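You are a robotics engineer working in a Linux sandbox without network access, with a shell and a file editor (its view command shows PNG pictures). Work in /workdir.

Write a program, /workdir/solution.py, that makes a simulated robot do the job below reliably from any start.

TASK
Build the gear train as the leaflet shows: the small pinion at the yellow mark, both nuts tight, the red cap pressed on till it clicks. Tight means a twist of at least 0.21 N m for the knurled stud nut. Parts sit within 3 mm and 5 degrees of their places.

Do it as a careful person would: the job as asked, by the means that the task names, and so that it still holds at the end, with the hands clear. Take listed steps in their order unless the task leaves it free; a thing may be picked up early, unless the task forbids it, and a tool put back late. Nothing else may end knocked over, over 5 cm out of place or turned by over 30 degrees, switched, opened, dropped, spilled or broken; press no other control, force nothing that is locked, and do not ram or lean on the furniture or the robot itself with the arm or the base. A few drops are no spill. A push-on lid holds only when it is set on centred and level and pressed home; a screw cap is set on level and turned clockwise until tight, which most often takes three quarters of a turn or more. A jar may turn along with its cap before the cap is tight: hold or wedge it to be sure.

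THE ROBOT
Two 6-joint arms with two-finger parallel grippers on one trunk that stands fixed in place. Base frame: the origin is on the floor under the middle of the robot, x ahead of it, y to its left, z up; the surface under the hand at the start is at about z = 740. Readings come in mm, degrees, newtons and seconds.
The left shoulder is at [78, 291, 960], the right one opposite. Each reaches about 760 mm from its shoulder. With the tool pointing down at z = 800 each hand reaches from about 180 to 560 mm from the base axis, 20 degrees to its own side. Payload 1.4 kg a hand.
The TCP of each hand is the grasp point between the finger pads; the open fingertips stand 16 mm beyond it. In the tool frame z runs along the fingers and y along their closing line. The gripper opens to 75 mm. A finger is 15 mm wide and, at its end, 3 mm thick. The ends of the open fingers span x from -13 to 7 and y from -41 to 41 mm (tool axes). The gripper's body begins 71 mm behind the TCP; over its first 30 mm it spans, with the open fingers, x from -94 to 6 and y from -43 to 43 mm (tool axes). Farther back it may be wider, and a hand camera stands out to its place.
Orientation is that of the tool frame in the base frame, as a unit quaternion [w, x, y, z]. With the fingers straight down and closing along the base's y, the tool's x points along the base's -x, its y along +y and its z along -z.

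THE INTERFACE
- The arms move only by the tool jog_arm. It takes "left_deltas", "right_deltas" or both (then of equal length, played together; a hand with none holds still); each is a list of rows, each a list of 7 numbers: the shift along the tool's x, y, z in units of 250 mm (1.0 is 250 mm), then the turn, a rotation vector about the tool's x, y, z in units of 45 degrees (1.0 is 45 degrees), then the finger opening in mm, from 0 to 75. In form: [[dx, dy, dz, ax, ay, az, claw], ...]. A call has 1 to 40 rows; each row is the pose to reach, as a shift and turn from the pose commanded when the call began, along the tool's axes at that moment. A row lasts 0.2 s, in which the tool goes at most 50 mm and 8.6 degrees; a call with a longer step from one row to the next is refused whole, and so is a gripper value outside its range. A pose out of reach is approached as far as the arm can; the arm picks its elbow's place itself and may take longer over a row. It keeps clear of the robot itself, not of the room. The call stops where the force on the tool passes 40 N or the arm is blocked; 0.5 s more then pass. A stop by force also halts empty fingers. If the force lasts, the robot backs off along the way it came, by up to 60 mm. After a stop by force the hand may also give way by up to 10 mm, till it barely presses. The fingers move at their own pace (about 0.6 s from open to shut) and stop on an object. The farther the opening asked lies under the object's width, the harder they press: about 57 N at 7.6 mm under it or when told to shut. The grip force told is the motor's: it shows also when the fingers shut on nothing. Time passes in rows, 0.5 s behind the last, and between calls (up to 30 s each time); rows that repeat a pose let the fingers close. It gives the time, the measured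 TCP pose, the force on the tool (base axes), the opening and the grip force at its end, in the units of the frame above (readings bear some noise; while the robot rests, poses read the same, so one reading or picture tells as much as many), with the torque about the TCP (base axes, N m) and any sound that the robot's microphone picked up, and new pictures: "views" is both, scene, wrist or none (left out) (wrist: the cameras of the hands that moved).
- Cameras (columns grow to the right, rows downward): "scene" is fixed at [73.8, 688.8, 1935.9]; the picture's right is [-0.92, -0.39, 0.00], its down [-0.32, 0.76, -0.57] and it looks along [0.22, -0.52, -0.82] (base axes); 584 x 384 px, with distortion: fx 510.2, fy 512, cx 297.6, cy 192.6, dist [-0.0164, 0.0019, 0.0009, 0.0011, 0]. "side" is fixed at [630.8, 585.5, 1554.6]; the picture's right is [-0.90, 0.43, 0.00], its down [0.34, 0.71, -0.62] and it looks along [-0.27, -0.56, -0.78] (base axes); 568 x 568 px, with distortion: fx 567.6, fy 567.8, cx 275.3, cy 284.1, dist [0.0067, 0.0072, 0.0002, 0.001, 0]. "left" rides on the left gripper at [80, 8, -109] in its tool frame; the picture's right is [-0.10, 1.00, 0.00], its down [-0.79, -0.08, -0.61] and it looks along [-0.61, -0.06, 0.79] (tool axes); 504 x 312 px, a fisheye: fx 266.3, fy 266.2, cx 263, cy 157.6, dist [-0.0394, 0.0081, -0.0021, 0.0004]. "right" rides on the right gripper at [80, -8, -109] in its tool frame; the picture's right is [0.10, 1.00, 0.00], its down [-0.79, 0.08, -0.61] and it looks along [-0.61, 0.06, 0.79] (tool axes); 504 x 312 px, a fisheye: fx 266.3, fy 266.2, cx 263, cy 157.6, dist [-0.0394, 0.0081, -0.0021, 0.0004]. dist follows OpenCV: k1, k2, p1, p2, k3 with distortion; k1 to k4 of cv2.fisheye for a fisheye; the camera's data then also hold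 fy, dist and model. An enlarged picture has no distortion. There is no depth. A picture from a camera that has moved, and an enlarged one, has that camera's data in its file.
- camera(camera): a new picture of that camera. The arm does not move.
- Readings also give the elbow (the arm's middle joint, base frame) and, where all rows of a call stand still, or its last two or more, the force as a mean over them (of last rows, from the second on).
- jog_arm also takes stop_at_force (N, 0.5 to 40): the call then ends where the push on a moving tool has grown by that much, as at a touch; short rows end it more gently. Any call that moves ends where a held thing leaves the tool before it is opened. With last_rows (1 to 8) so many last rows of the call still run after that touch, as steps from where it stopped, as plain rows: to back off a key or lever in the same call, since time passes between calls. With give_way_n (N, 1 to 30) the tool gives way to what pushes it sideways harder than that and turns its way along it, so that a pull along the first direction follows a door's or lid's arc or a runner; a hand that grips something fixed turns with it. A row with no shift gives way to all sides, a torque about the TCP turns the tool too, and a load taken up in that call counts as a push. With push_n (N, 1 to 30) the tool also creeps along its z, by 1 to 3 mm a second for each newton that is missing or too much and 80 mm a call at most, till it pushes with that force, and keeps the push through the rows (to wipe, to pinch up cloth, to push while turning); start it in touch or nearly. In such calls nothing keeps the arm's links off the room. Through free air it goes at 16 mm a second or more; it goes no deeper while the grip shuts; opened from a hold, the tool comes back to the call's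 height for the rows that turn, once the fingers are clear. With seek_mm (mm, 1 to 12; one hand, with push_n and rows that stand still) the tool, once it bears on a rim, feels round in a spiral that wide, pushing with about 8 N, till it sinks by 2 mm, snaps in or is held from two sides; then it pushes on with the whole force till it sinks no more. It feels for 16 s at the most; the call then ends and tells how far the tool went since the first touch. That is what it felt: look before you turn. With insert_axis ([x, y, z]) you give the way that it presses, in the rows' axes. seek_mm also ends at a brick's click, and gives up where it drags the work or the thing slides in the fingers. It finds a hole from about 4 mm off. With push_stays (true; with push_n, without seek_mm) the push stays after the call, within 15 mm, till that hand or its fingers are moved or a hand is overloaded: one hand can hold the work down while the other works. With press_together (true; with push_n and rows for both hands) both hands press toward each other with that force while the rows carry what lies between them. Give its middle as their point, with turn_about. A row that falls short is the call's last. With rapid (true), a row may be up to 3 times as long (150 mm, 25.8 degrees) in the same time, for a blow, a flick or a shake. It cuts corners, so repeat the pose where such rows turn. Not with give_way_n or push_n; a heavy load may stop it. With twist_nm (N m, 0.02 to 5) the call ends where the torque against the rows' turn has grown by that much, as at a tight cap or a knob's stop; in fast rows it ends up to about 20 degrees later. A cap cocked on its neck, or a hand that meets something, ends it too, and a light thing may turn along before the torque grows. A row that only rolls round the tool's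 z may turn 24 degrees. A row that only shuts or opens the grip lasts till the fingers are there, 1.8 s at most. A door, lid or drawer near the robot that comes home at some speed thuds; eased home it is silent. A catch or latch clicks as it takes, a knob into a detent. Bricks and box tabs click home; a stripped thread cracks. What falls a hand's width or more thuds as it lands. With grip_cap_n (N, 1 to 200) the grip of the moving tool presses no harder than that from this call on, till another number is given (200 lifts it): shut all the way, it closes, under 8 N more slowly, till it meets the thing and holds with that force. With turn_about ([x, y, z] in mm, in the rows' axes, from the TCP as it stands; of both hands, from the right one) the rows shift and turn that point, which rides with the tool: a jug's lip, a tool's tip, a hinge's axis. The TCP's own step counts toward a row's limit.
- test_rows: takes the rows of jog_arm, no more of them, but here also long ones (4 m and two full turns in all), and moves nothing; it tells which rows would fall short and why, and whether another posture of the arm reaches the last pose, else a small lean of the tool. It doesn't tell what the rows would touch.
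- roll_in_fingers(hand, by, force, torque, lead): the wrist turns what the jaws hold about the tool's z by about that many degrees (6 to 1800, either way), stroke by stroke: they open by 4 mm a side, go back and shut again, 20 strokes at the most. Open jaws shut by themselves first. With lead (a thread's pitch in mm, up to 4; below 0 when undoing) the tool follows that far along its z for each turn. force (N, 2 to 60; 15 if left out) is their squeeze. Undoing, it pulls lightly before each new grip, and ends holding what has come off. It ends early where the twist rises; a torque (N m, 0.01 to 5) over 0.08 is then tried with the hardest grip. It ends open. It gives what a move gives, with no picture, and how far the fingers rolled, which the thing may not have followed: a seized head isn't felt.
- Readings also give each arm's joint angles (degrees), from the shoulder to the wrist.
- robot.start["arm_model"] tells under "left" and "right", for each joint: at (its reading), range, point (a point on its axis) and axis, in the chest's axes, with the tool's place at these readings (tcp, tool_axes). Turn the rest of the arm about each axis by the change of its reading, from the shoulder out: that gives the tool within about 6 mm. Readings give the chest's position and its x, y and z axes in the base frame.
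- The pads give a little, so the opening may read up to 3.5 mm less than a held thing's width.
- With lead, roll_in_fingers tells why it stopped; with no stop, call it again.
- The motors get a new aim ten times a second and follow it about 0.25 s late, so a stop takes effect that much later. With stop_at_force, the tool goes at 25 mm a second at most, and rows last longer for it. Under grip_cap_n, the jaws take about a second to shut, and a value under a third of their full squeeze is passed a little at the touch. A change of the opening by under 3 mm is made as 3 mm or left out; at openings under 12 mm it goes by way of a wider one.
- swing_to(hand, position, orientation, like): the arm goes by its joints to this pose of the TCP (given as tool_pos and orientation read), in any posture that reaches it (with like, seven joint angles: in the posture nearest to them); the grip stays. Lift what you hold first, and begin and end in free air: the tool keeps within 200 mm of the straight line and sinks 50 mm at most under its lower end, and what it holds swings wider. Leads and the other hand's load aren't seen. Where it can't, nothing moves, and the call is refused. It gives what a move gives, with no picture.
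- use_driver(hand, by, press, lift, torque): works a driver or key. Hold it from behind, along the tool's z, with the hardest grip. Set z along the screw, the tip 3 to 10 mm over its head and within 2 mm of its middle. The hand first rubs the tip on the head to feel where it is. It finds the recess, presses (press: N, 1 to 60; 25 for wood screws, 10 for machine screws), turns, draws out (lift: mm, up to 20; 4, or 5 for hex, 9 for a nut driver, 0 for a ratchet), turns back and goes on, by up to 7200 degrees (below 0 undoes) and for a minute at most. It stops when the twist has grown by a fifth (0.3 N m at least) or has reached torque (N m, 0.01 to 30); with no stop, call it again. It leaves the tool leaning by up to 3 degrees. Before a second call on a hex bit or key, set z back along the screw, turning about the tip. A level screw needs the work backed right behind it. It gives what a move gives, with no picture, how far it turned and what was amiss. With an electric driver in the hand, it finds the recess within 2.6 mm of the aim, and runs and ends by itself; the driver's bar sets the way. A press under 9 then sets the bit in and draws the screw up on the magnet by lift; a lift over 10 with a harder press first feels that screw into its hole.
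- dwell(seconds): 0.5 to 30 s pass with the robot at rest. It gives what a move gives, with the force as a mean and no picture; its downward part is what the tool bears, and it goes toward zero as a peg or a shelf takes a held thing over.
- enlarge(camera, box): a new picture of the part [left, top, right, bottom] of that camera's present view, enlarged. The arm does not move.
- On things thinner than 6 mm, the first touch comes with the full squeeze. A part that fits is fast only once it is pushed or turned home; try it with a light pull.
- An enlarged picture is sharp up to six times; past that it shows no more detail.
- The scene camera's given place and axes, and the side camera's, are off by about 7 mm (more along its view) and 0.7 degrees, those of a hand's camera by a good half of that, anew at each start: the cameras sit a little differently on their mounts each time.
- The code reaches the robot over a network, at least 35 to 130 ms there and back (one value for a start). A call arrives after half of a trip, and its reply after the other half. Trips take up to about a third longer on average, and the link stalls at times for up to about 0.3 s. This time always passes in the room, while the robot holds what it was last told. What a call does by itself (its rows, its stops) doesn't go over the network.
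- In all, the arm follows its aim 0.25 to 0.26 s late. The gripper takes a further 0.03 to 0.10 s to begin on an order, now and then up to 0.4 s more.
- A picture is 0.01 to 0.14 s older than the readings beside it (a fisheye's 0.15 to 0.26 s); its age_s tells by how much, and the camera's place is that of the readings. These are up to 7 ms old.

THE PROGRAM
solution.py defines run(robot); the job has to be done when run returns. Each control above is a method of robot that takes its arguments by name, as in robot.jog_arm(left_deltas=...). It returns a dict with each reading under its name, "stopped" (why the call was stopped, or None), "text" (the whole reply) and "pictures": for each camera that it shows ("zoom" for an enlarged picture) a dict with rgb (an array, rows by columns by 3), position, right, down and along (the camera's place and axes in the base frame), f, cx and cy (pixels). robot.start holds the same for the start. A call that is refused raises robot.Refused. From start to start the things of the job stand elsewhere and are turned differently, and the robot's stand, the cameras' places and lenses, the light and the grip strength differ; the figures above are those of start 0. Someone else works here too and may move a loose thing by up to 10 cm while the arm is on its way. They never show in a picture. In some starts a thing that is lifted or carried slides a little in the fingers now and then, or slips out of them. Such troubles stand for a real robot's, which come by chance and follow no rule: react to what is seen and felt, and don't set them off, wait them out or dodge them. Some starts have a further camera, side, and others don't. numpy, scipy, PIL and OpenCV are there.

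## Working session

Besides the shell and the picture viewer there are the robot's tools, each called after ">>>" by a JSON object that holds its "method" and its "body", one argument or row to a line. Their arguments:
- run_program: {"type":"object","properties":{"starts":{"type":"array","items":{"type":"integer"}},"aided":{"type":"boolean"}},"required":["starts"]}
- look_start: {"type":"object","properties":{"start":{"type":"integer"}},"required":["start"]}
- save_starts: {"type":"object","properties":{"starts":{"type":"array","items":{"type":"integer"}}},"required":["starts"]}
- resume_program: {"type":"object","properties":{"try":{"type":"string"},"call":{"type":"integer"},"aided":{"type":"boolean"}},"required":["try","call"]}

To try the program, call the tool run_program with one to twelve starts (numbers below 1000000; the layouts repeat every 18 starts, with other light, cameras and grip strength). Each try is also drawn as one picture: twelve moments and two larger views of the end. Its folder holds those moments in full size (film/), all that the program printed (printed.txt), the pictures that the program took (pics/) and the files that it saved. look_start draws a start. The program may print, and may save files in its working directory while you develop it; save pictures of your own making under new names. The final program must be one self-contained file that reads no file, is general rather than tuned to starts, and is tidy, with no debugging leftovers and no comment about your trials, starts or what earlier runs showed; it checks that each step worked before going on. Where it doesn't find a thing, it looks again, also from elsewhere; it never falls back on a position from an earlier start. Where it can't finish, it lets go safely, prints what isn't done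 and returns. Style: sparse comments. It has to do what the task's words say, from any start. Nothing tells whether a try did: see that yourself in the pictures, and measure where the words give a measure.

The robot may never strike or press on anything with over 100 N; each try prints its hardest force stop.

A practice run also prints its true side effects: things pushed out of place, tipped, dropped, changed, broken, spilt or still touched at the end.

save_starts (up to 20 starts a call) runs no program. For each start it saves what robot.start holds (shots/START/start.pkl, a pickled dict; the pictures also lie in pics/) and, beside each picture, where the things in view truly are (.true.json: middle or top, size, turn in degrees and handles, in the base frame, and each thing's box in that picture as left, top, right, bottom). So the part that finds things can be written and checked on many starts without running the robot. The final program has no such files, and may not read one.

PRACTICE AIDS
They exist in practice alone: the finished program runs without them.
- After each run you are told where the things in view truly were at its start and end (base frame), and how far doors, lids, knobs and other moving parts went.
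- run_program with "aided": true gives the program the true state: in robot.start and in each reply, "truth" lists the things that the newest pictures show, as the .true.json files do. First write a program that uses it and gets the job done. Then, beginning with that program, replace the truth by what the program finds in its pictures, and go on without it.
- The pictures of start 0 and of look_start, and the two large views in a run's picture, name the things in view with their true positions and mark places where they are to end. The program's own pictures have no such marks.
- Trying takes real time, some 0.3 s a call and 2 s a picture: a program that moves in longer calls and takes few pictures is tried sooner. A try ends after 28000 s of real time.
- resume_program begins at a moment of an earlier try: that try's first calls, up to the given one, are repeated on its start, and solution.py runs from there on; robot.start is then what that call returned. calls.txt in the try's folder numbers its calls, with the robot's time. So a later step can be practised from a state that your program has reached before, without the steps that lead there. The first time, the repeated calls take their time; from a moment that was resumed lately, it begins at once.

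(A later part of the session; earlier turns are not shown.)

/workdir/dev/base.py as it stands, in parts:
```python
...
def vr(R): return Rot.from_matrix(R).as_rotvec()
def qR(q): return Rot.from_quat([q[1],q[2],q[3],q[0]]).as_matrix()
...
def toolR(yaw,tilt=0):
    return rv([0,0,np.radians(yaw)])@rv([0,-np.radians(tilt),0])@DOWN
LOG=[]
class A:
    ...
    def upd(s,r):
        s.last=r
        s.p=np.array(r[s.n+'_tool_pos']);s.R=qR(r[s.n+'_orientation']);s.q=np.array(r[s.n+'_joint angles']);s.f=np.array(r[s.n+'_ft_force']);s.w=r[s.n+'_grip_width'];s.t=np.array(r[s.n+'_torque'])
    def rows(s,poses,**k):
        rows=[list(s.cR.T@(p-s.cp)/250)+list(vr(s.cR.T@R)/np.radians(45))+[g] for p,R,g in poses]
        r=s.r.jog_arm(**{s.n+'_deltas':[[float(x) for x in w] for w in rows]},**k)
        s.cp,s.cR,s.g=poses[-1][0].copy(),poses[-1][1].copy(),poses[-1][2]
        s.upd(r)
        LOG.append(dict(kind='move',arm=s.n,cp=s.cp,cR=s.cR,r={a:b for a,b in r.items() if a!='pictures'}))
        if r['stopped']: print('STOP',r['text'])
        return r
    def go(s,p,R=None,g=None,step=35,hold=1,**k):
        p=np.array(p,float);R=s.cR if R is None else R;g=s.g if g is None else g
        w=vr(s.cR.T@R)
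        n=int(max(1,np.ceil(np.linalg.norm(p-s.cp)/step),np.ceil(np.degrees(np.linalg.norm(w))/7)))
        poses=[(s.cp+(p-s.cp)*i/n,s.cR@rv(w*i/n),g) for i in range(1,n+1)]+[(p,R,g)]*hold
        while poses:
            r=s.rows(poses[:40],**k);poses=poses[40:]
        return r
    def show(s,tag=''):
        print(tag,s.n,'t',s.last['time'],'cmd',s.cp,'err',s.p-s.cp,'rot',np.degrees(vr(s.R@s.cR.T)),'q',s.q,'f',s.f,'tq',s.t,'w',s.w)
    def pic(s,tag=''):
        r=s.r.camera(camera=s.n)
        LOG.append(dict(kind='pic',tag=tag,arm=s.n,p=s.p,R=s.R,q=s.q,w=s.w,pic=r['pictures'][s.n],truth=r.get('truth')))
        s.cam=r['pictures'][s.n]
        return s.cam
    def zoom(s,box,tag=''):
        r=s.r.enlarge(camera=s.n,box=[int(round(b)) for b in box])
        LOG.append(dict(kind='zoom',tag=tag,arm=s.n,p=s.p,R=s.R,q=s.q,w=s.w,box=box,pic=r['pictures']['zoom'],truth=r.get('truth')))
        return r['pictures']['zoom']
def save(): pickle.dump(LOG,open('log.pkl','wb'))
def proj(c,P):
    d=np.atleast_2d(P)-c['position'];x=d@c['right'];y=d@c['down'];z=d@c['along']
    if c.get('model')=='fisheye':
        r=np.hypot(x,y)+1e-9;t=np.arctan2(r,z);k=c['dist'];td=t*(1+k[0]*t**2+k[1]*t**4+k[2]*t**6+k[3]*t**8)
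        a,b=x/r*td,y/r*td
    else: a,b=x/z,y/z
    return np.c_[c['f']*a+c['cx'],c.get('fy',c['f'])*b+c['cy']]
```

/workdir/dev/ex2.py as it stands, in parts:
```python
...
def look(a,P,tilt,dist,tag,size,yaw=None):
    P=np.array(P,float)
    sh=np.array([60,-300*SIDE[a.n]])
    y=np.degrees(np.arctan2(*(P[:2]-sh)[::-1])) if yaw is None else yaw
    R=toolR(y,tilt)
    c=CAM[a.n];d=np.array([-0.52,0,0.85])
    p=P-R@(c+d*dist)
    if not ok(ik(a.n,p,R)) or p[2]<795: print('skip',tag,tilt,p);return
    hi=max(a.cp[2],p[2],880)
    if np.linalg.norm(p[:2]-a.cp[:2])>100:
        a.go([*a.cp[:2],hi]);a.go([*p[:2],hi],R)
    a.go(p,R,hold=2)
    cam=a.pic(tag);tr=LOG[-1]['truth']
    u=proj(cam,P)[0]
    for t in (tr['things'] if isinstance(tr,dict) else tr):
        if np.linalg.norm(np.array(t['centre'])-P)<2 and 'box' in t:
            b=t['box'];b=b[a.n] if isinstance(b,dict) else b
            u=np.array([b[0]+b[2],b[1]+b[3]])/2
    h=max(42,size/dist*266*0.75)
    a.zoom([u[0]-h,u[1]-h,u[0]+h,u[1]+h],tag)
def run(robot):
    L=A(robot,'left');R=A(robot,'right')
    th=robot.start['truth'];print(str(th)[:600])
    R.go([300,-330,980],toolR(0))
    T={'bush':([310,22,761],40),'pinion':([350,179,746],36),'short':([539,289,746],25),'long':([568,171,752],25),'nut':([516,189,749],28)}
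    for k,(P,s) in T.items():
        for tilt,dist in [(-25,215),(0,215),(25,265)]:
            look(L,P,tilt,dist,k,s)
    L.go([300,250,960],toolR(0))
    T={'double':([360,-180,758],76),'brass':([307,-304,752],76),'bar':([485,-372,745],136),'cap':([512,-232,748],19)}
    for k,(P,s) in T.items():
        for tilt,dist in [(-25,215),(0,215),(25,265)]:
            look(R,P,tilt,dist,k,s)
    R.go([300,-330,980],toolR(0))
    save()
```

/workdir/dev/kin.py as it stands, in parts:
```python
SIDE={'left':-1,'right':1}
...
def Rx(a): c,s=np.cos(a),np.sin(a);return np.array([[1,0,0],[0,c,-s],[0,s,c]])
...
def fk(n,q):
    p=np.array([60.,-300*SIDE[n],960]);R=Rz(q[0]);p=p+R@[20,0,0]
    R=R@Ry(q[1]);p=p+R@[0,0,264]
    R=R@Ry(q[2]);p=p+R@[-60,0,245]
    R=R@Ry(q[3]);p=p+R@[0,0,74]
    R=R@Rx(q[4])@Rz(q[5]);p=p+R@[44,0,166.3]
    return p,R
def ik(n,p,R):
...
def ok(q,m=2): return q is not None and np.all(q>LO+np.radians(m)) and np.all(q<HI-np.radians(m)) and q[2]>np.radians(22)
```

>>> {"method": "run_program", "body": {
  "starts": [17],
  "aided": true
}}

```text
start 17: the program crashed; ended at 25 s after 31 calls; force stops 0; side effects: none; picture: runs/004_start17/film.png
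truly, at the start (base frame, mm): bronze gear bush middle [310.0, 22.0, 761.0], turned 69.0 degrees; bronze gear bush middle [527.0, -17.0, 761.0], turned 179.0 degrees; bronze gear bush middle [576.0, 86.0, 761.0], turned 155.0 degrees; small pinion middle [350.0, 179.0, 746.0], turned -146.0 degrees; short spacer middle [539.0, 289.0, 746.0], turned -29.0 degrees; long spacer middle [568.0, 171.0, 752.0], turned 44.0 degrees; double gear middle [360.0, -180.0, 758.0], turned 95.0 degrees; brass gear middle [307.0, -304.0, 752.0], turned 106.0 degrees; orange tie bar middle [485.0, -372.0, 745.0], turned -121.0 degrees; knurled stud nut middle [553.0, 33.0, 749.0], turned -164.0 degrees; knurled stud nut middle [516.0, 189.0, 749.0], turned 21.0 degrees; red dust cap middle [512.0, -232.0, 748.0], turned 34.0 degrees; green gear quadrant middle [405.0, 0.0, 784.0], turned -90.0 degrees; leaflet middle [727.0, -114.0, 873.0], turned -92.0 degrees
truly, at the end (base frame, mm): bronze gear bush middle [310.0, 22.0, 761.0], turned 69.0 degrees; bronze gear bush middle [527.0, -17.0, 761.0], turned 179.0 degrees; bronze gear bush middle [576.0, 86.0, 761.0], turned 155.0 degrees; small pinion middle [350.0, 179.0, 746.0], turned -146.0 degrees; short spacer middle [539.0, 289.0, 746.0], turned -29.0 degrees; long spacer middle [568.0, 171.0, 752.0], turned 44.0 degrees; double gear middle [360.0, -180.0, 758.0], turned 95.0 degrees; brass gear middle [307.0, -304.0, 752.0], turned 106.0 degrees; orange tie bar middle [485.0, -372.0, 745.0], turned -121.0 degrees; knurled stud nut middle [553.0, 33.0, 749.0], turned -164.0 degrees; knurled stud nut middle [516.0, 189.0, 749.0], turned 21.0 degrees; red dust cap middle [512.0, -232.0, 748.0], turned 34.0 degrees; green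 gear quadrant middle [405.0, 0.0, 784.0], turned -90.0 degrees; graphite tin middle [832.0, 502.0, 775.0], turned -96.0 degrees
[{'name': 'bronze gear bush', 'centre': [310.0, 22.0, 761.0], 'size': [26.0, 26.0, 42.0], 'yaw': 69.0, 'tilt': 0, 'foot_top_z': [740.0, 782.0]}, {'name': 'bronze gear bush', 'centre': [527.0, -17.0, 761.0], 'size': [26.0, 26.0, 42.0], 'yaw': 179.0, 'tilt': 0, 'foot_top_z': [740.0, 782.0]}, {'name': 'bronze gear bush', 'centre': [576.0, 86.0, 761.0], 'size': [26.0, 26.0, 42.0], 'yaw': 155.0, 'tilt': 0, 'foot_top_z': [740.0, 782.0]}, {'name': 'small pinion', 'centre': [350.0, 179.0, 746.0], 'size': [36.0, 36.0, 12.0], 'yaw': -146.0, 'tilt': 0, 'foot_top_z': [740.0, 752.0]}, {'name': 'short space
skip bush -25 [305.62  14.91 841.28]
skip short -25 [541.16 280.95 826.28]
skip long -25 [568.31 162.67 832.28]
skip long 0 [535.21 171.07 825.75]
Traceback (most recent call last):
  File "solution.py", line 106, in run
    look(L,P,tilt,dist,k,s)
    ~~~~^^^^^^^^^^^^^^^^^^^
  File "solution.py", line 98, in look
    a.zoom([u[0]-h,u[1]-h,u[0]+h,u[1]+h],tag)
    ~~~~~~^^^^^^^^^^^^^^^^^^^^^^^^^^^^^^^^^^^
  File "solution.py", line 41, in zoom
    r=s.r.enlarge(camera=s.n,box=[int(round(b)) for b in box])
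Refused: -28 is not a number from 0 to 504
```

```bash
cd /workdir; python3 - <<'E'
import re
s=open('dev/base.py').read()
s=s.replace("r=s.r.enlarge(camera=s.n,box=[int(round(b)) for b in box])","box=np.clip(box,0,[504,312,504,312]);r=s.r.enlarge(camera=s.n,box=[int(round(b)) for b in box])")
open('dev/base.py','w').write(s)
s=open('dev/ex2.py').read()
s=s.replace("""    for t in (tr['things'] if isinstance(tr,dict) else tr):""","""    u0=u.copy();tr=tr['things'] if isinstance(tr,dict) else tr
    if tag=='pinion' and tilt==0: print([t for t in tr if t['name']=='small pinion'],u0)
    for t in []:""").replace("h=max(42,","h=max(55,").replace(";print(str(th)[:600])","")
open('dev/ex2.py','w').write(s)
E
cat dev/base.py dev/kin.py dev/ex2.py > solution.py
```

```text
(no output)
```

>>> {"method": "run_program", "body": {
  "starts": [17],
  "aided": true
}}

```text
start 17: the program ran to its end; ended at 58 s after 75 calls; force stops 0; side effects: none; picture: runs/005_start17/film.png
truly, at the start (base frame, mm): bronze gear bush middle [310.0, 22.0, 761.0], turned 69.0 degrees; bronze gear bush middle [527.0, -17.0, 761.0], turned 179.0 degrees; bronze gear bush middle [576.0, 86.0, 761.0], turned 155.0 degrees; small pinion middle [350.0, 179.0, 746.0], turned -146.0 degrees; short spacer middle [539.0, 289.0, 746.0], turned -29.0 degrees; long spacer middle [568.0, 171.0, 752.0], turned 44.0 degrees; double gear middle [360.0, -180.0, 758.0], turned 95.0 degrees; brass gear middle [307.0, -304.0, 752.0], turned 106.0 degrees; orange tie bar middle [485.0, -372.0, 745.0], turned -121.0 degrees; knurled stud nut middle [553.0, 33.0, 749.0], turned -164.0 degrees; knurled stud nut middle [516.0, 189.0, 749.0], turned 21.0 degrees; red dust cap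 middle [512.0, -232.0, 748.0], turned 34.0 degrees; green gear quadrant middle [405.0, 0.0, 784.0], turned -90.0 degrees; leaflet middle [727.0, -114.0, 873.0], turned -92.0 degrees
truly, at the end (base frame, mm): bronze gear bush middle [310.0, 22.0, 761.0], turned 69.0 degrees; bronze gear bush middle [527.0, -17.0, 761.0], turned 179.0 degrees; bronze gear bush middle [576.0, 86.0, 761.0], turned 155.0 degrees; small pinion middle [350.0, 179.0, 746.0], turned -146.0 degrees; short spacer middle [539.0, 289.0, 746.0], turned -29.0 degrees; long spacer middle [568.0, 171.0, 752.0], turned 44.0 degrees; double gear middle [360.0, -180.0, 758.0], turned 95.0 degrees; brass gear middle [307.0, -304.0, 752.0], turned 106.0 degrees; orange tie bar middle [449.0, -351.0, 745.0], turned -160.0 degrees; knurled stud nut middle [553.0, 33.0, 749.0], turned -164.0 degrees; knurled stud nut middle [516.0, 189.0, 749.0], turned 21.0 degrees; red dust cap middle [512.0, -232.0, 748.0], turned 34.0 degrees; green gear quadrant middle [405.0, 0.0, 784.0], turned -90.0 degrees
skip bush -25 [305.62  14.91 841.28]
[{'name': 'small pinion', 'centre': [350.0, 179.0, 746.0], 'size': [36.0, 36.0, 12.0], 'yaw': -146.0, 'tilt': 0, 'foot_top_z': [740.0, 752.0]}] [178.94 192.37]
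skip short -25 [541.16 280.95 826.28]
skip long -25 [568.31 162.67 832.28]
skip long 0 [535.21 171.07 825.75]
skip nut -25 [516.39 180.67 829.28]
skip bar -25 [ 488.65 -364.5   825.28]
skip cap -25 [ 513.13 -223.74  828.28]
```

```bash
cd /workdir; cat > dev/sheet.py <<'E'
import cv2,numpy as np
def sheet(ims,name,cols=4,size=None,labels=None):
    out=[]
    for i,im in enumerate(ims):
        im=np.ascontiguousarray(im)
        if im.ndim==2: im=cv2.cvtColor(im,cv2.COLOR_GRAY2RGB)
        if size: 
            k=size/im.shape[1]; im=cv2.resize(im,None,fx=k,fy=k,interpolation=cv2.INTER_AREA if k<1 else cv2.INTER_CUBIC)
        im=im[:,:,::-1].copy()
        if labels: cv2.putText(im,str(labels[i]),(4,16),0,0.5,(0,255,255),1,cv2.LINE_AA)
        out.append(im)
    H=max(o.shape[0] for o in out);W=max(o.shape[1] for o in out)
    rows=(len(out)+cols-1)//cols
    S=np.zeros((rows*H,cols*W,3),np.uint8)
    for i,o in enumerate(out): S[i//cols*H:i//cols*H+o.shape[0],i%cols*W:i%cols*W+o.shape[1]]=o
    cv2.imwrite(name,S)
E
python3 - <<'E'
import sys; sys.path.insert(0,'dev')
from base import *;from sheet import sheet
L=pickle.load(open('runs/005_start17/log.pkl','rb'))
Z=[e for e in L if e['kind']=='zoom']
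sheet([e['pic']['rgb'] for e in Z],'pics/a.png',5,380,[f"{i} {e['tag']}" for i,e in enumerate(Z)])
E
```

```text
(no output)
```

View /workdir/pics/a.png

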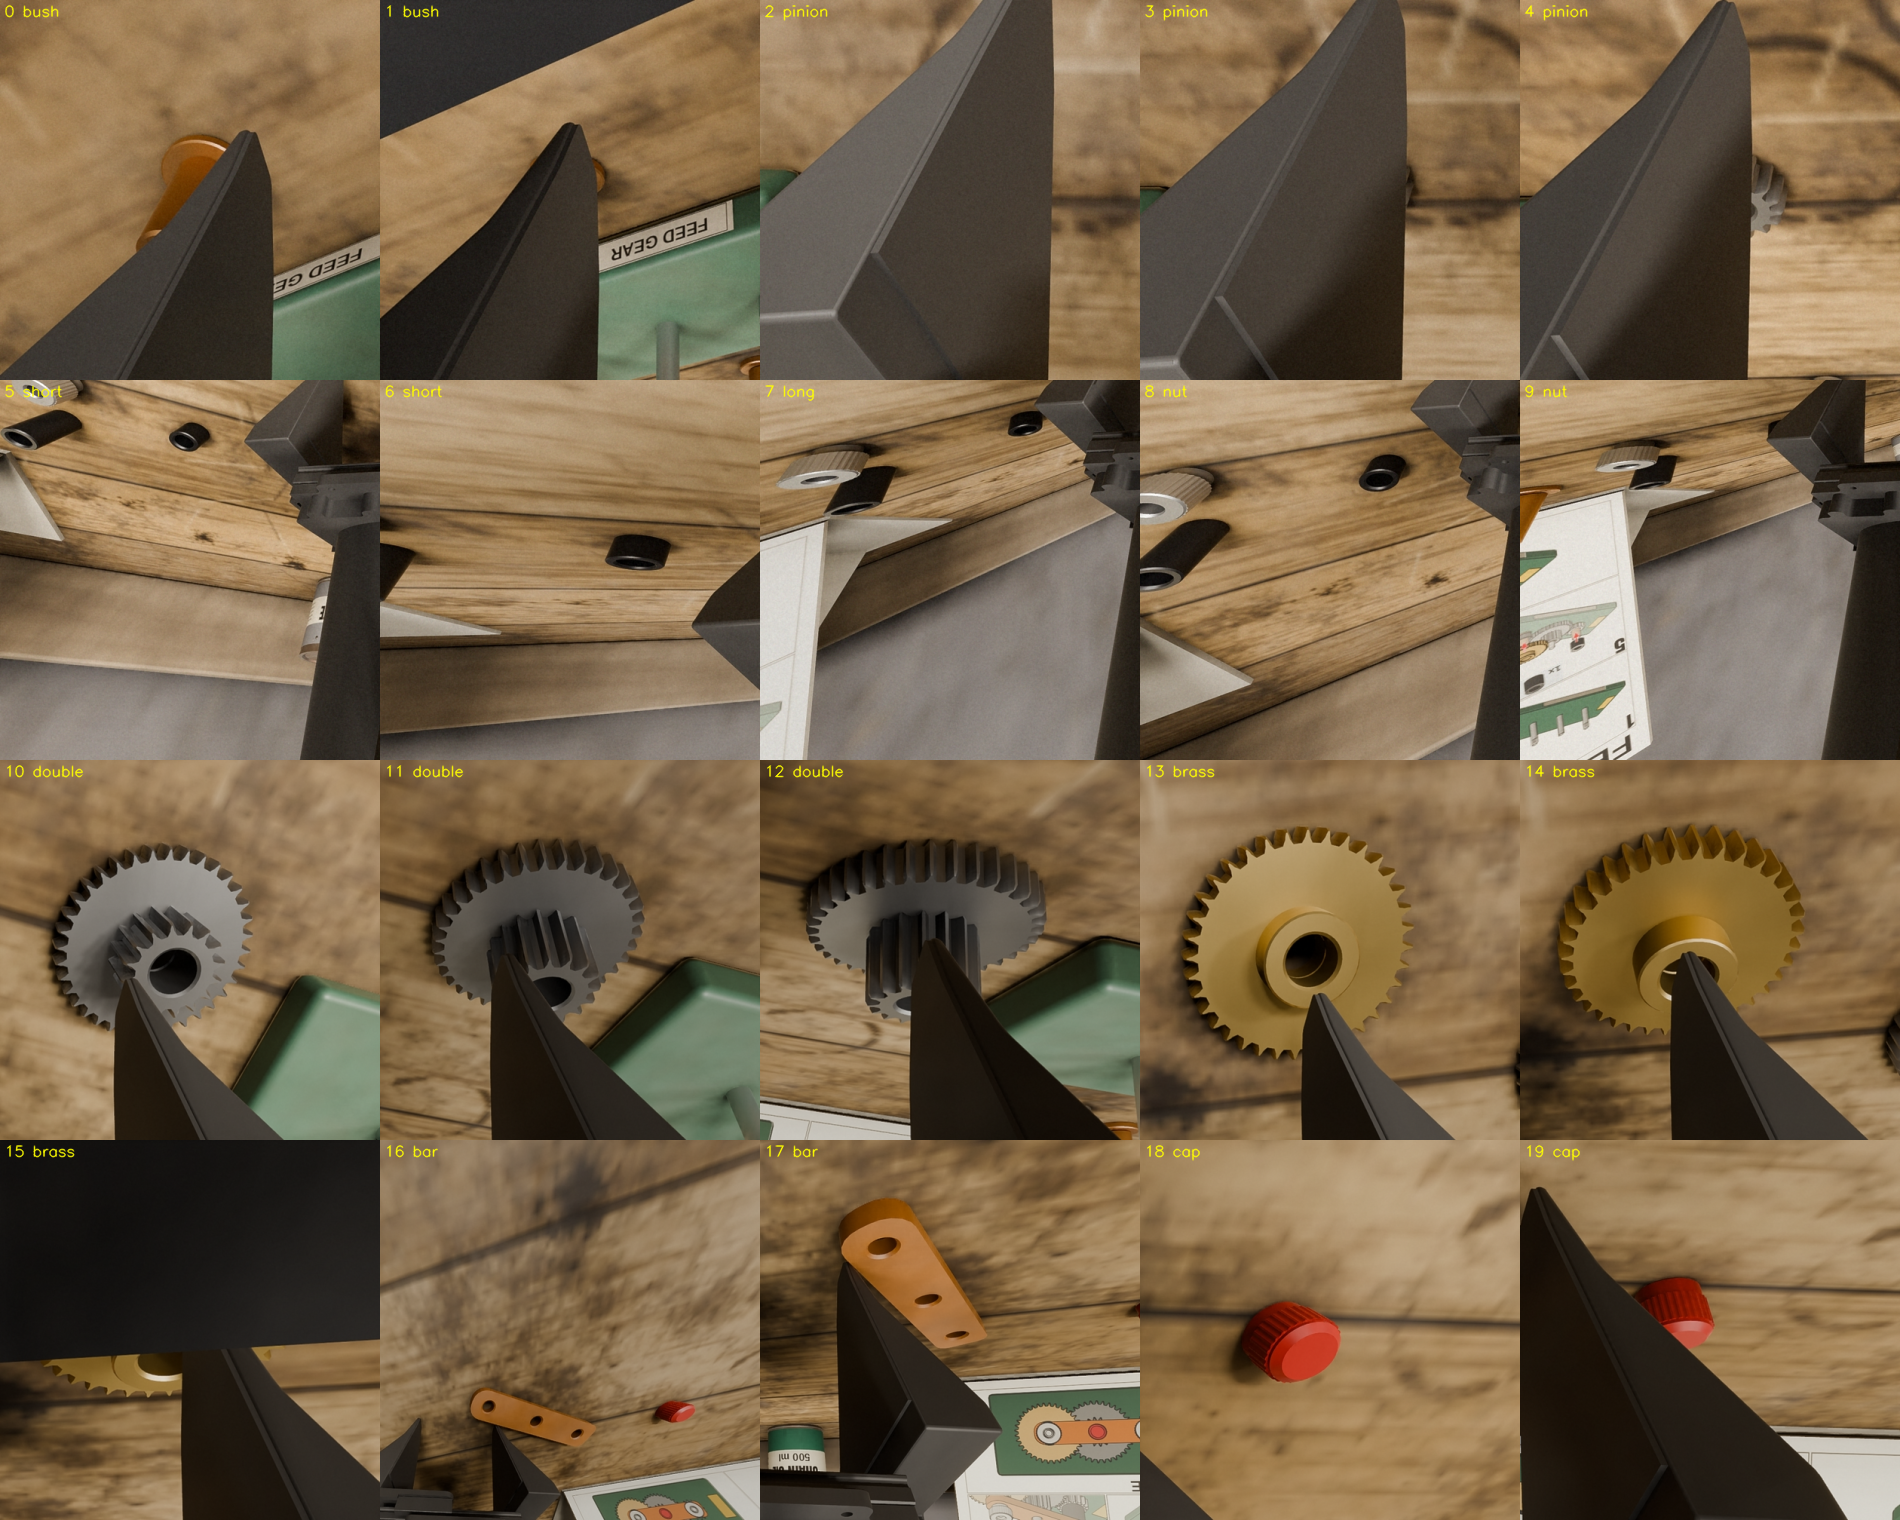

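```bash
cd /workdir; python3 - <<'E'
import sys; sys.path.insert(0,'dev')
from base import *
L=pickle.load(open('runs/005_start17/log.pkl','rb'))
for e in L:
    if e['kind']=='move':
        n=e['arm'];r=e['r']
        extra=[l for l in r['text'].split('\n') if not any(l.startswith(k) for k in ['time','left_','right_','chest','left joints','right joints'])]
        print(n,e['cp'],np.array(r[n+'_tool_pos'])-e['cp'],np.degrees(vr(qR(r[n+'_orientation'])@e['cR'].T)),r[n+'_ft_force'],extra)
    elif e['kind']=='zoom': print('   ',e['tag'])
E
```

```text
right [ 300. -330.  980.] [ 1.3  1.8 -1.1] [0.   0.57 0.  ] [1.8, 0.0, 0.4] []
left [ 288.8  166.5 1032.2] [0. 0. 0.] [0. 0. 0.] [-0.3, 0.1, 0.4] []
left [ 282.79   40.3  1032.2 ] [ 2.81 82.   -2.9 ] [-1.08 -0.15 31.47] [-0.6, 1.2, -1.1] ['left hand out of reach, approached as far as the arm can: row 3 (row 3: joint 4 at its end (1 is at the shoulder); short by 9.0 mm and 3.0 degrees)']
left [282.79  40.3  834.75] [ 8.51 75.8   3.15] [-1.33 -0.42 30.9 ] [-0.5, 0.4, 0.8] []
    bush
left [236.17  92.13 841.93] [-16.67  49.47  -0.23] [-0.    0.52 30.9 ] [0.7, -1.3, -1.5] []
    bush
left [236.17  92.13 880.  ] [-18.57  49.87  -5.4 ] [-0.03  0.53 30.55] [1.0, 0.1, -1.6] []
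left [349.09 170.71 880.  ] [-74.09  94.39  -3.2 ] [-0.51 -0.75 30.59] [-1.0, -0.5, 0.1] []
left [349.09 170.71 826.28] [-69.69  94.09  -0.38] [-0.49 -0.61 30.6 ] [-0.2, 0.5, 0.3] []
    pinion
left [317.57 183.86 819.75] [-72.67  76.34  -3.25] [-0.77  0.86 30.56] [1.1, 0.0, -0.3] []
    pinion
left [253.23 210.71 826.93] [-33.53  43.19  -7.03] [ 0.82 15.27 30.16] [3.0, -0.2, -0.5] ["left hand out of reach, approached as far as the arm can: row 2 (row 2: the arm would meet the robot's body; short by 7.0 mm and 2.0 degrees)"]
    pinion
left [253.23 210.71 880.  ] [-33.63  43.19 -60.1 ] [ 0.82 15.27 30.16] [1.4, 0.3, 0.0] ["left hand out of reach, approached as far as the arm can: row 1 (row 1: the arm would meet the robot's body; short by 28.0 mm and 0.0 degrees)"]
left [507.02 281.73 880.  ] [-114.02  159.47 -113.3 ] [ 0.98 14.17 30.21] [-1.7, -1.4, 1.2] []
left [507.02 281.73 819.75] [-114.42  159.77  -66.75] [-0.78 12.68 30.8 ] [3.3, 3.0, 19.1] []
    short
left [437.33 283.33 826.93] [-57.13 150.67 -68.63] [ 1.49  1.35 32.19] [2.2, 4.2, 13.2] []
    short
left [467.64 188.23 832.93] [-69.44 231.07 -67.13] [17.53  9.34 35.82] [-6.5, 14.8, 22.3] []
    long
left [483.21 188.75 822.75] [-74.81 235.45 -60.95] [17.21 10.59 27.74] [-1.4, 12.5, 19.7] []
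    nut
left [415.47 205.24 829.93] [-23.47 195.16 -64.43] [13.86  0.58 36.86] [0.3, 11.7, 15.6] []
    nut
left [300. 250. 960.] [-47.6  66.  -76.6] [ 1.51 15.58 29.77] [0.1, -0.3, -1.1] []
right [ 300. -330.  980.] [ 0.4  1.3 -1.6] [ 0.    0.57 -0.11] [1.1, 0.3, -0.1] []
right [ 359.21 -171.7   980.  ] [-31.21 -84.9   -0.4 ] [  2.86 -13.25 -11.28] [-2.2, -0.4, -1.0] ['right hand out of reach, approached as far as the arm can: row 3 (row 3: joint 4 at its end (1 is at the shoulder); short by 19.0 mm and 4.0 degrees)']
right [ 359.21 -171.7   838.28] [  5.29 -79.     6.62] [  2.99 -13.46 -11.41] [0.0, -0.4, 1.4] []
    double
right [ 327.5  -184.38  831.75] [  3.6  -71.42  -7.55] [  2.44 -12.06 -11.48] [2.2, 0.5, -0.2] []
    double
right [ 262.78 -210.27  838.93] [ 12.72 -55.63 -18.83] [  0.99  -7.47 -11.28] [2.0, 0.9, -0.4] ["right hand out of reach, approached as far as the arm can: row 4 (row 4: the arm would meet the robot's body; short by 13.0 mm and 5.0 degrees)"]
    double
right [ 309.48 -296.04  832.28] [ -6.08 -60.56 -14.88] [  1.44  -8.69 -10.82] [-1.0, 1.0, 0.4] []
    brass
right [ 275.33 -295.49  825.75] [ -3.53 -56.21 -23.75] [  0.97  -7.24 -10.9 ] [0.8, -1.1, -0.3] []
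    brass
right [ 205.63 -294.36  832.93] [ 34.57 -50.44 -29.13] [  2.54   5.62 -10.88] [1.5, 0.1, -0.1] ["right hand out of reach, approached as far as the arm can: row 3 (row 3: the arm would meet the robot's body; short by 21.0 mm and 7.0 degrees)"]
    brass
right [ 205.63 -294.36  880.  ] [ 33.87 -52.74 -50.8 ] [  2.68   5.97 -10.96] [-0.3, -0.2, -0.9] ["right hand out of reach, approached as far as the arm can: row 2 (row 2: the arm would meet the robot's body; short by 16.0 mm and 0.0 degrees)"]
right [ 454.98 -358.8   880.  ] [ 18.82 -92.3  -68.4 ] [  2.68   4.5  -10.43] [-5.8, 2.1, 0.3] []
right [ 454.98 -358.8   818.75] [ 17.62 -92.9  -60.35] [  2.67   4.38 -10.55] [1.7, 1.8, 3.6] []
    bar
right [ 386.25 -347.16  825.93] [ 26.45 -85.94 -64.23] [  2.41   3.66 -11.05] [1.5, -1.3, -1.5] []
    bar
right [ 386.25 -347.16  880.  ] [ 18.95 -82.94 -73.4 ] [  2.97   5.95 -11.11] [-0.4, 1.1, -1.1] []
right [ 479.36 -228.82  880.  ] [  44.44 -106.48  -66.2 ] [  2.21   4.31 -11.42] [-3.8, -0.3, -0.7] []
right [ 479.36 -228.82  821.75] [  45.24 -104.98  -61.75] [  2.22   4.19 -11.19] [1.1, -0.9, -0.2] []
    cap
right [ 410.43 -239.19  828.93] [ 44.47 -89.61 -66.03] [  1.96   4.54 -10.39] [2.1, -0.8, -0.1] []
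    cap
right [ 300. -330.  980.] [ 33.  -73.7 -60.1] [  2.99   6.09 -11.26] [-2.0, 1.4, -1.3] []
```

```bash
cd /workdir; python3 - <<'E'
s=open('dev/base.py').read()
s=s.replace("""        if r['stopped']: print('STOP',r['text'])
""","""        s.extra=[l for l in r['text'].split('\\n') if not any(l.startswith(k) for k in ['time','left_','right_','chest','left joints','right joints'])]
        if r['stopped'] or 'out of reach' in r['text']:
            print('STOP',r['stopped'],s.extra);s.cp,s.cR=s.p.copy(),s.R.copy()
""")
s=s.replace("""    def show(""","""    def swing(s,p,R):
        q=Rot.from_matrix(R).as_quat()
        try: r=s.r.swing_to(hand=s.n,position=[float(x) for x in p],orientation=[float(q[i]) for i in (3,0,1,2)])
        except s.r.Refused as e: print('refused',p,e);return None
        s.cp,s.cR=np.array(p,float),R.copy();s.upd(r)
        LOG.append(dict(kind='move',arm=s.n,cp=s.cp,cR=s.cR,r={a:b for a,b in r.items() if a!='pictures'}))
        if r['stopped']: print('STOP',r['stopped'])
        return r
    def show(""")
open('dev/base.py','w').write(s)
E
cat > dev/ex2.py <<'E'
CAM={'left':np.array([80,8,-109.]),'right':np.array([80,-8,-109.])}
def look(a,P,tilt,dist,tag,size,yaw=None,d=(-0.43,0,0.9)):
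    P=np.array(P,float)
    sh=np.array([60,-300*SIDE[a.n]])
    y=np.degrees(np.arctan2(*(P[:2]-sh)[::-1])) if yaw is None else yaw
    R=toolR(y,tilt)
    c=CAM[a.n];d=np.array(d)
    p=P-R@(c+d*dist)
    if not ok(ik(a.n,p,R)) or p[2]<795: print('skip',tag,tilt,p);return
    if np.linalg.norm(p[:2]-a.cp[:2])>100:
        a.go([*a.cp[:2],max(a.cp[2],880)])
        if ok(ik(a.n,[*p[:2],900],R)): a.swing([*p[:2],900],R)
    if a.swing(p,R) is None: return
    a.show(tag)
    cam=a.pic(tag)
    u=proj(cam,P)[0]
    h=max(50,size/dist*266*0.75)
    a.zoom([u[0]-h,u[1]-h,u[0]+h,u[1]+h],tag)
def run(robot):
    L=A(robot,'left');R=A(robot,'right')
    R.swing([300,-330,950],toolR(0))
    T={'bush':([310,22,761],40),'pinion':([350,179,746],36),'short':([539,289,746],25),'long':([568,171,752],25),'nut':([516,189,749],28)}
    for k,(P,s) in T.items():
        for tilt,dist in [(-20,215),(5,215),(35,265)]:
            look(L,P,tilt,dist,k,s)
    L.go([*L.cp[:2],900])
    for yaw,tilt,p in [(-40,0,[395,10,870]),(-80,-10,[410,30,880]),(-10,15,[380,10,890]),(-40,30,[400,10,900])]:
        if L.swing(p,toolR(yaw,tilt)):
            L.pic('plate');L.zoom([150,0,370,220],'plate')
    L.swing([300,250,950],toolR(0))
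    T={'double':([360,-180,758],76),'brass':([307,-304,752],76),'bar':([485,-372,745],136),'cap':([512,-232,748],19)}
    for k,(P,s) in T.items():
        for tilt,dist in [(-20,225),(5,215),(35,265)]:
            look(R,P,tilt,dist,k,s)
    R.swing([300,-330,950],toolR(0))
    save()
E
cat dev/base.py dev/kin.py dev/ex2.py > solution.py
```

```text
(no output)
```

>>> {"method": "run_program", "body": {
  "starts": [17]
}}

```text
start 17: the program ran to its end; ended at 48 s after 84 calls; force stops 0; side effects: none; picture: runs/006_start17/film.png
truly, at the start (base frame, mm): bronze gear bush middle [310.0, 22.0, 761.0], turned 69.0 degrees; bronze gear bush middle [527.0, -17.0, 761.0], turned 179.0 degrees; bronze gear bush middle [576.0, 86.0, 761.0], turned 155.0 degrees; small pinion middle [350.0, 179.0, 746.0], turned -146.0 degrees; short spacer middle [539.0, 289.0, 746.0], turned -29.0 degrees; long spacer middle [568.0, 171.0, 752.0], turned 44.0 degrees; double gear middle [360.0, -180.0, 758.0], turned 95.0 degrees; brass gear middle [307.0, -304.0, 752.0], turned 106.0 degrees; orange tie bar middle [485.0, -372.0, 745.0], turned -121.0 degrees; knurled stud nut middle [553.0, 33.0, 749.0], turned -164.0 degrees; knurled stud nut middle [516.0, 189.0, 749.0], turned 21.0 degrees; red dust cap middle [512.0, -232.0, 748.0], turned 34.0 degrees; green gear quadrant middle [405.0, 0.0, 784.0], turned -90.0 degrees; leaflet middle [727.0, -114.0, 873.0], turned -92.0 degrees
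truly, at the end (base frame, mm): bronze gear bush middle [310.0, 22.0, 761.0], turned 69.0 degrees; bronze gear bush middle [527.0, -17.0, 761.0], turned 179.0 degrees; bronze gear bush middle [576.0, 86.0, 761.0], turned 155.0 degrees; small pinion middle [350.0, 179.0, 746.0], turned -146.0 degrees; short spacer middle [539.0, 289.0, 746.0], turned -29.0 degrees; long spacer middle [568.0, 171.0, 752.0], turned 44.0 degrees; double gear middle [360.0, -180.0, 758.0], turned 95.0 degrees; brass gear middle [307.0, -304.0, 752.0], turned 106.0 degrees; orange tie bar middle [485.0, -372.0, 745.0], turned -121.0 degrees; knurled stud nut middle [553.0, 33.0, 749.0], turned -164.0 degrees; knurled stud nut middle [516.0, 189.0, 749.0], turned 21.0 degrees; red dust cap middle [512.0, -232.0, 748.0], turned 34.0 degrees; green gear quadrant middle [405.0, 0.0, 784.0], turned -90.0 degrees
5.66]
skip long 5 [546.87 168.11 835.09]
long left t 17.4 cmd [467.08 188.37 838.61] err [0.12 1.33 3.19] rot [-0.47 -0.83  0.53] q [ 15.3  20.1   0.  118.9   5.1  90.7   1.4] f [-2.9  0.4 -0.4] tq [ 0.01 -0.05 -0.02] w 75.0
skip nut -20 [530.82 177.16 832.66]
nut left t 18.9 cmd [494.9  185.9  832.09] err [-1.6  -1.    3.91] rot [-0.04 -0.54 -0.11] q [14.9 49.8  0.  65.6 59.  90.2  1. ] f [-5.6  1.4 -0.4] tq [-0.01 -0.05  0.  ] w 75.0
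nut left t 20.5 cmd [414.92 205.37 835.61] err [ 0.58 -1.17 -2.71] rot [-0.16  0.81 -0.01] q [ 15.1  12.1   0.  131.6   2.   90.5   1.3] f [ 1.8 -0.5 -0.3] tq [-0.02  0.02 -0.04] w 75.0
refused [410, 30, 880] it found no way there; nothing moved
double right t 29.1 cmd [ 372.11 -166.54  851.59] err [ 0.09 -1.96  1.21] rot [ 0.25 -0.72  0.07] q [22.6 48.3  0.  71.7 79.2 89.8  0.8] f [-2.  -1.5 -0.5] tq [ 0.02 -0.08  0.03] w 75.0
double right t 30.5 cmd [ 338.68 -179.91  841.09] err [ 1.32 -0.29 -2.29] rot [-0.06  0.78  0.02] q [ 22.9  20.4   0.  113.3  42.1  89.9   1.1] f [ 1.2  1.1 -1. ] tq [0.01 0.02 0.  ] w 75.0
double right t 31.8 cmd [ 262.24 -210.49  844.61] err [1.56 0.59 1.09] rot [0.06 0.39 0.01] q [ 24.4 -25.6   0.  160.3  10.5  91.4   2.2] f [1.4 0.4 0.2] tq [-0.03  0.03 -0.02] w 75.0
brass right t 35.4 cmd [ 323.37 -296.26  845.59] err [2.93 0.26 4.61] rot [-0.39 -0.66  0.06] q [ 0.6 33.1  0.  98.6 67.5 89.9  1.5] f [0.5 0.5 0.9] tq [-0.02  0.06 -0.04] w 75.0
brass right t 36.6 cmd [ 287.36 -295.68  835.09] err [ 2.54  0.18 -0.09] rot [0.15 0.64 0.25] q [  0.8   6.3   0.  132.4  37.   90.    1.5] f [ 1.1 -0.7  1.4] tq [0.03 0.03 0.06] w 75.0
refused [ 205.05 -294.35  838.61] it found no way there; nothing moved
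skip bar -20 [ 502.35 -366.82  838.59]
bar right t 40.2 cmd [ 466.85 -360.81  828.09] err [3.25 1.31 7.11] rot [-0.12 -0.86  0.08] q [-8.3 41.3  0.  80.9 51.9 90.1  1.2] f [ 1.6  1.3 -0.7] tq [ 0.01  0.   -0.01] w 75.0
bar right t 41.8 cmd [ 385.68 -347.06  831.61] err [ 0.52 -0.24 -2.31] rot [0.29 0.54 0.07] q [ -8.1   5.2   0.  141.   -0.6  90.7   1.3] f [ 1.8 -0.5 -0.4] tq [ 0.    0.03 -0.01] w 75.0
skip cap -20 [ 526.87 -221.67  841.59]
cap right t 45.5 cmd [ 491.26 -227.03  831.09] err [ 3.54 -0.87  7.21] rot [ 0.05 -0.86 -0.4 ] q [ 9.4 47.3  0.  69.7 57.1 90.2  1.2] f [ 1.4 -0.2  1.1] tq [-0.03  0.06  0.02] w 75.0
cap right t 47.1 cmd [ 409.86 -239.28  834.61] err [ 0.74 -0.52 -2.41] rot [-0.07  0.81 -0.14] q [  9.9  10.    0.  134.4   1.5  90.7   1.2] f [ 1.3  0.5 -0.5] tq [ 0.05 -0.01  0.03] w 75.0
```

```bash
cd /workdir; python3 - <<'E'
import sys; sys.path.insert(0,'dev')
from base import *;from sheet import sheet
L=pickle.load(open('runs/006_start17/log.pkl','rb'))
Z=[e for e in L if e['kind']=='zoom']
sheet([e['pic']['rgb'] for e in Z],'pics/a.png',5,380,[f"{i} {e['tag']}" for i,e in enumerate(Z)])
E
```

```text
(no output)
```

View /workdir/pics/a.png

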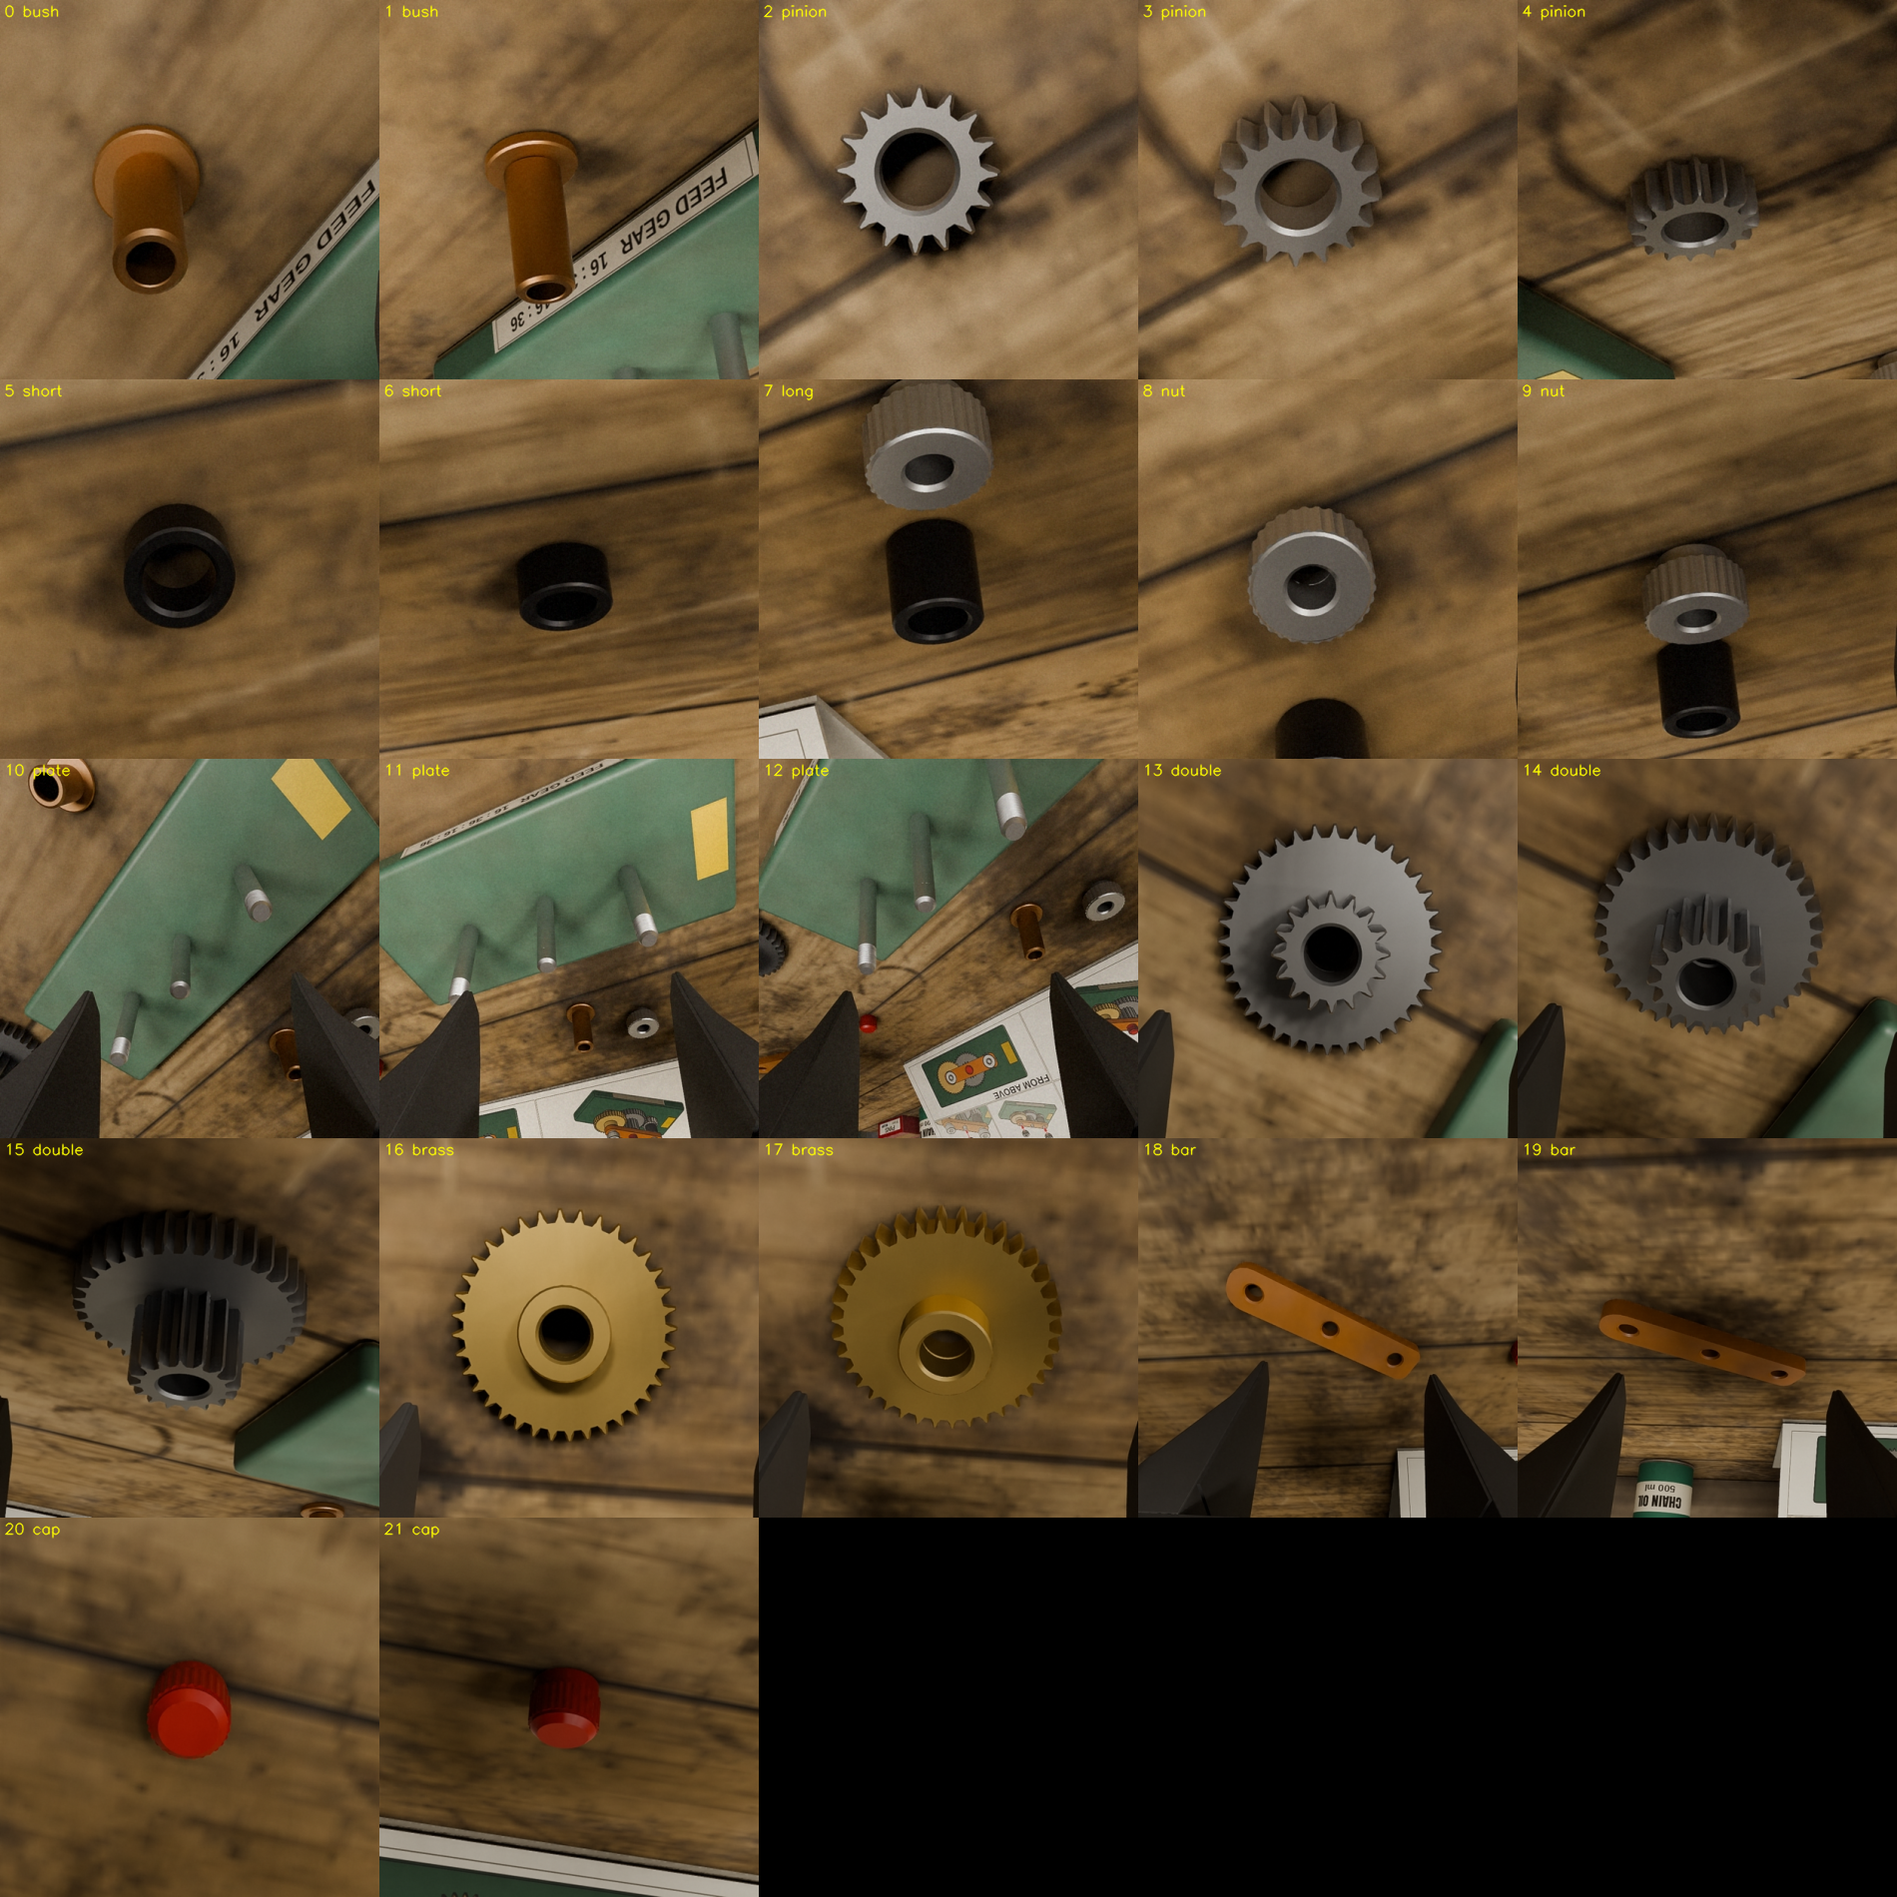

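```bash
cd /workdir; cat > dev/ex3.py <<'E'
CAM={'left':np.array([80,8,-109.]),'right':np.array([80,-8,-109.])}
def boxof(cam,P,m=12):
    u=proj(cam,P);lo=u.min(0)-m;hi=u.max(0)+m
    return [*lo,*hi]
def run(robot):
    rng=np.random.default_rng(1)
    C=[np.array(t['centre']) for t in robot.start['truth'] if 'quad' in t['name']][0]
    LOG.append(dict(kind='start',C=C,start=robot.start))
    corners=np.array([[C[0]+a*52,C[1]+b*115,755] for a in (-1,1) for b in (-1,1)]+[[C[0],C[1]+b*55,828] for b in (-1,1)])
    arms=[A(robot,'left'),A(robot,'right')]
    for a in arms: a.swing([300,-330*SIDE[a.n],950],toolR(0))
    for a in arms:
        sh=np.array([60,-300*SIDE[a.n]]);k=0
        a.pic('home');a.zoom([170,60,350,240],'home')
        while k<24:
            tilt=rng.uniform(-10,35);side=rng.uniform(-15,15)
            yaw=np.degrees(np.arctan2(*(C[:2]-sh)[::-1]))+rng.uniform(-70,70)
            R=toolR(yaw,tilt)@Rx(np.radians(side))
            d=np.array([rng.uniform(-0.35,-0.1),rng.uniform(-0.2,0.2),0.95]);d/=np.linalg.norm(d)
            p=np.array([C[0],C[1],770])-R@(CAM[a.n]+d*rng.uniform(230,340))
            q=ik(a.n,p,R)
            if not ok(q,8) or p[2]<885 or (p+R@CAM[a.n])[2]<900 or (p+R@CAM[a.n])[0]<230 or abs(np.degrees(q[5]))>80: continue
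            if a.swing(p,R) is None: continue
            k+=1
            cam=a.pic('plate');a.zoom(boxof(cam,corners),'plate')
        R=toolR(np.degrees(np.arctan2(*(C[:2]-sh)[::-1])),15)
        p=np.array([C[0],C[1],770])-R@(CAM[a.n]+np.array([-.25,0,.97])*250)
        a.swing(p,R);q0=ik(a.n,p,R)
        for j in range(6):
            for sg in (1,-1):
                q=q0.copy();q[j]+=sg*np.radians(3)
                a.go(*fk(a.n,q),hold=0);a.go(p,R,hold=1)
                cam=a.pic(f'j{j}{sg}');a.zoom(boxof(cam,corners),f'j{j}{sg}')
        a.swing([300,-330*SIDE[a.n],950],toolR(0))
    save()
E
cat dev/base.py dev/kin.py dev/ex3.py > solution.py
```

```text
(no output)
```

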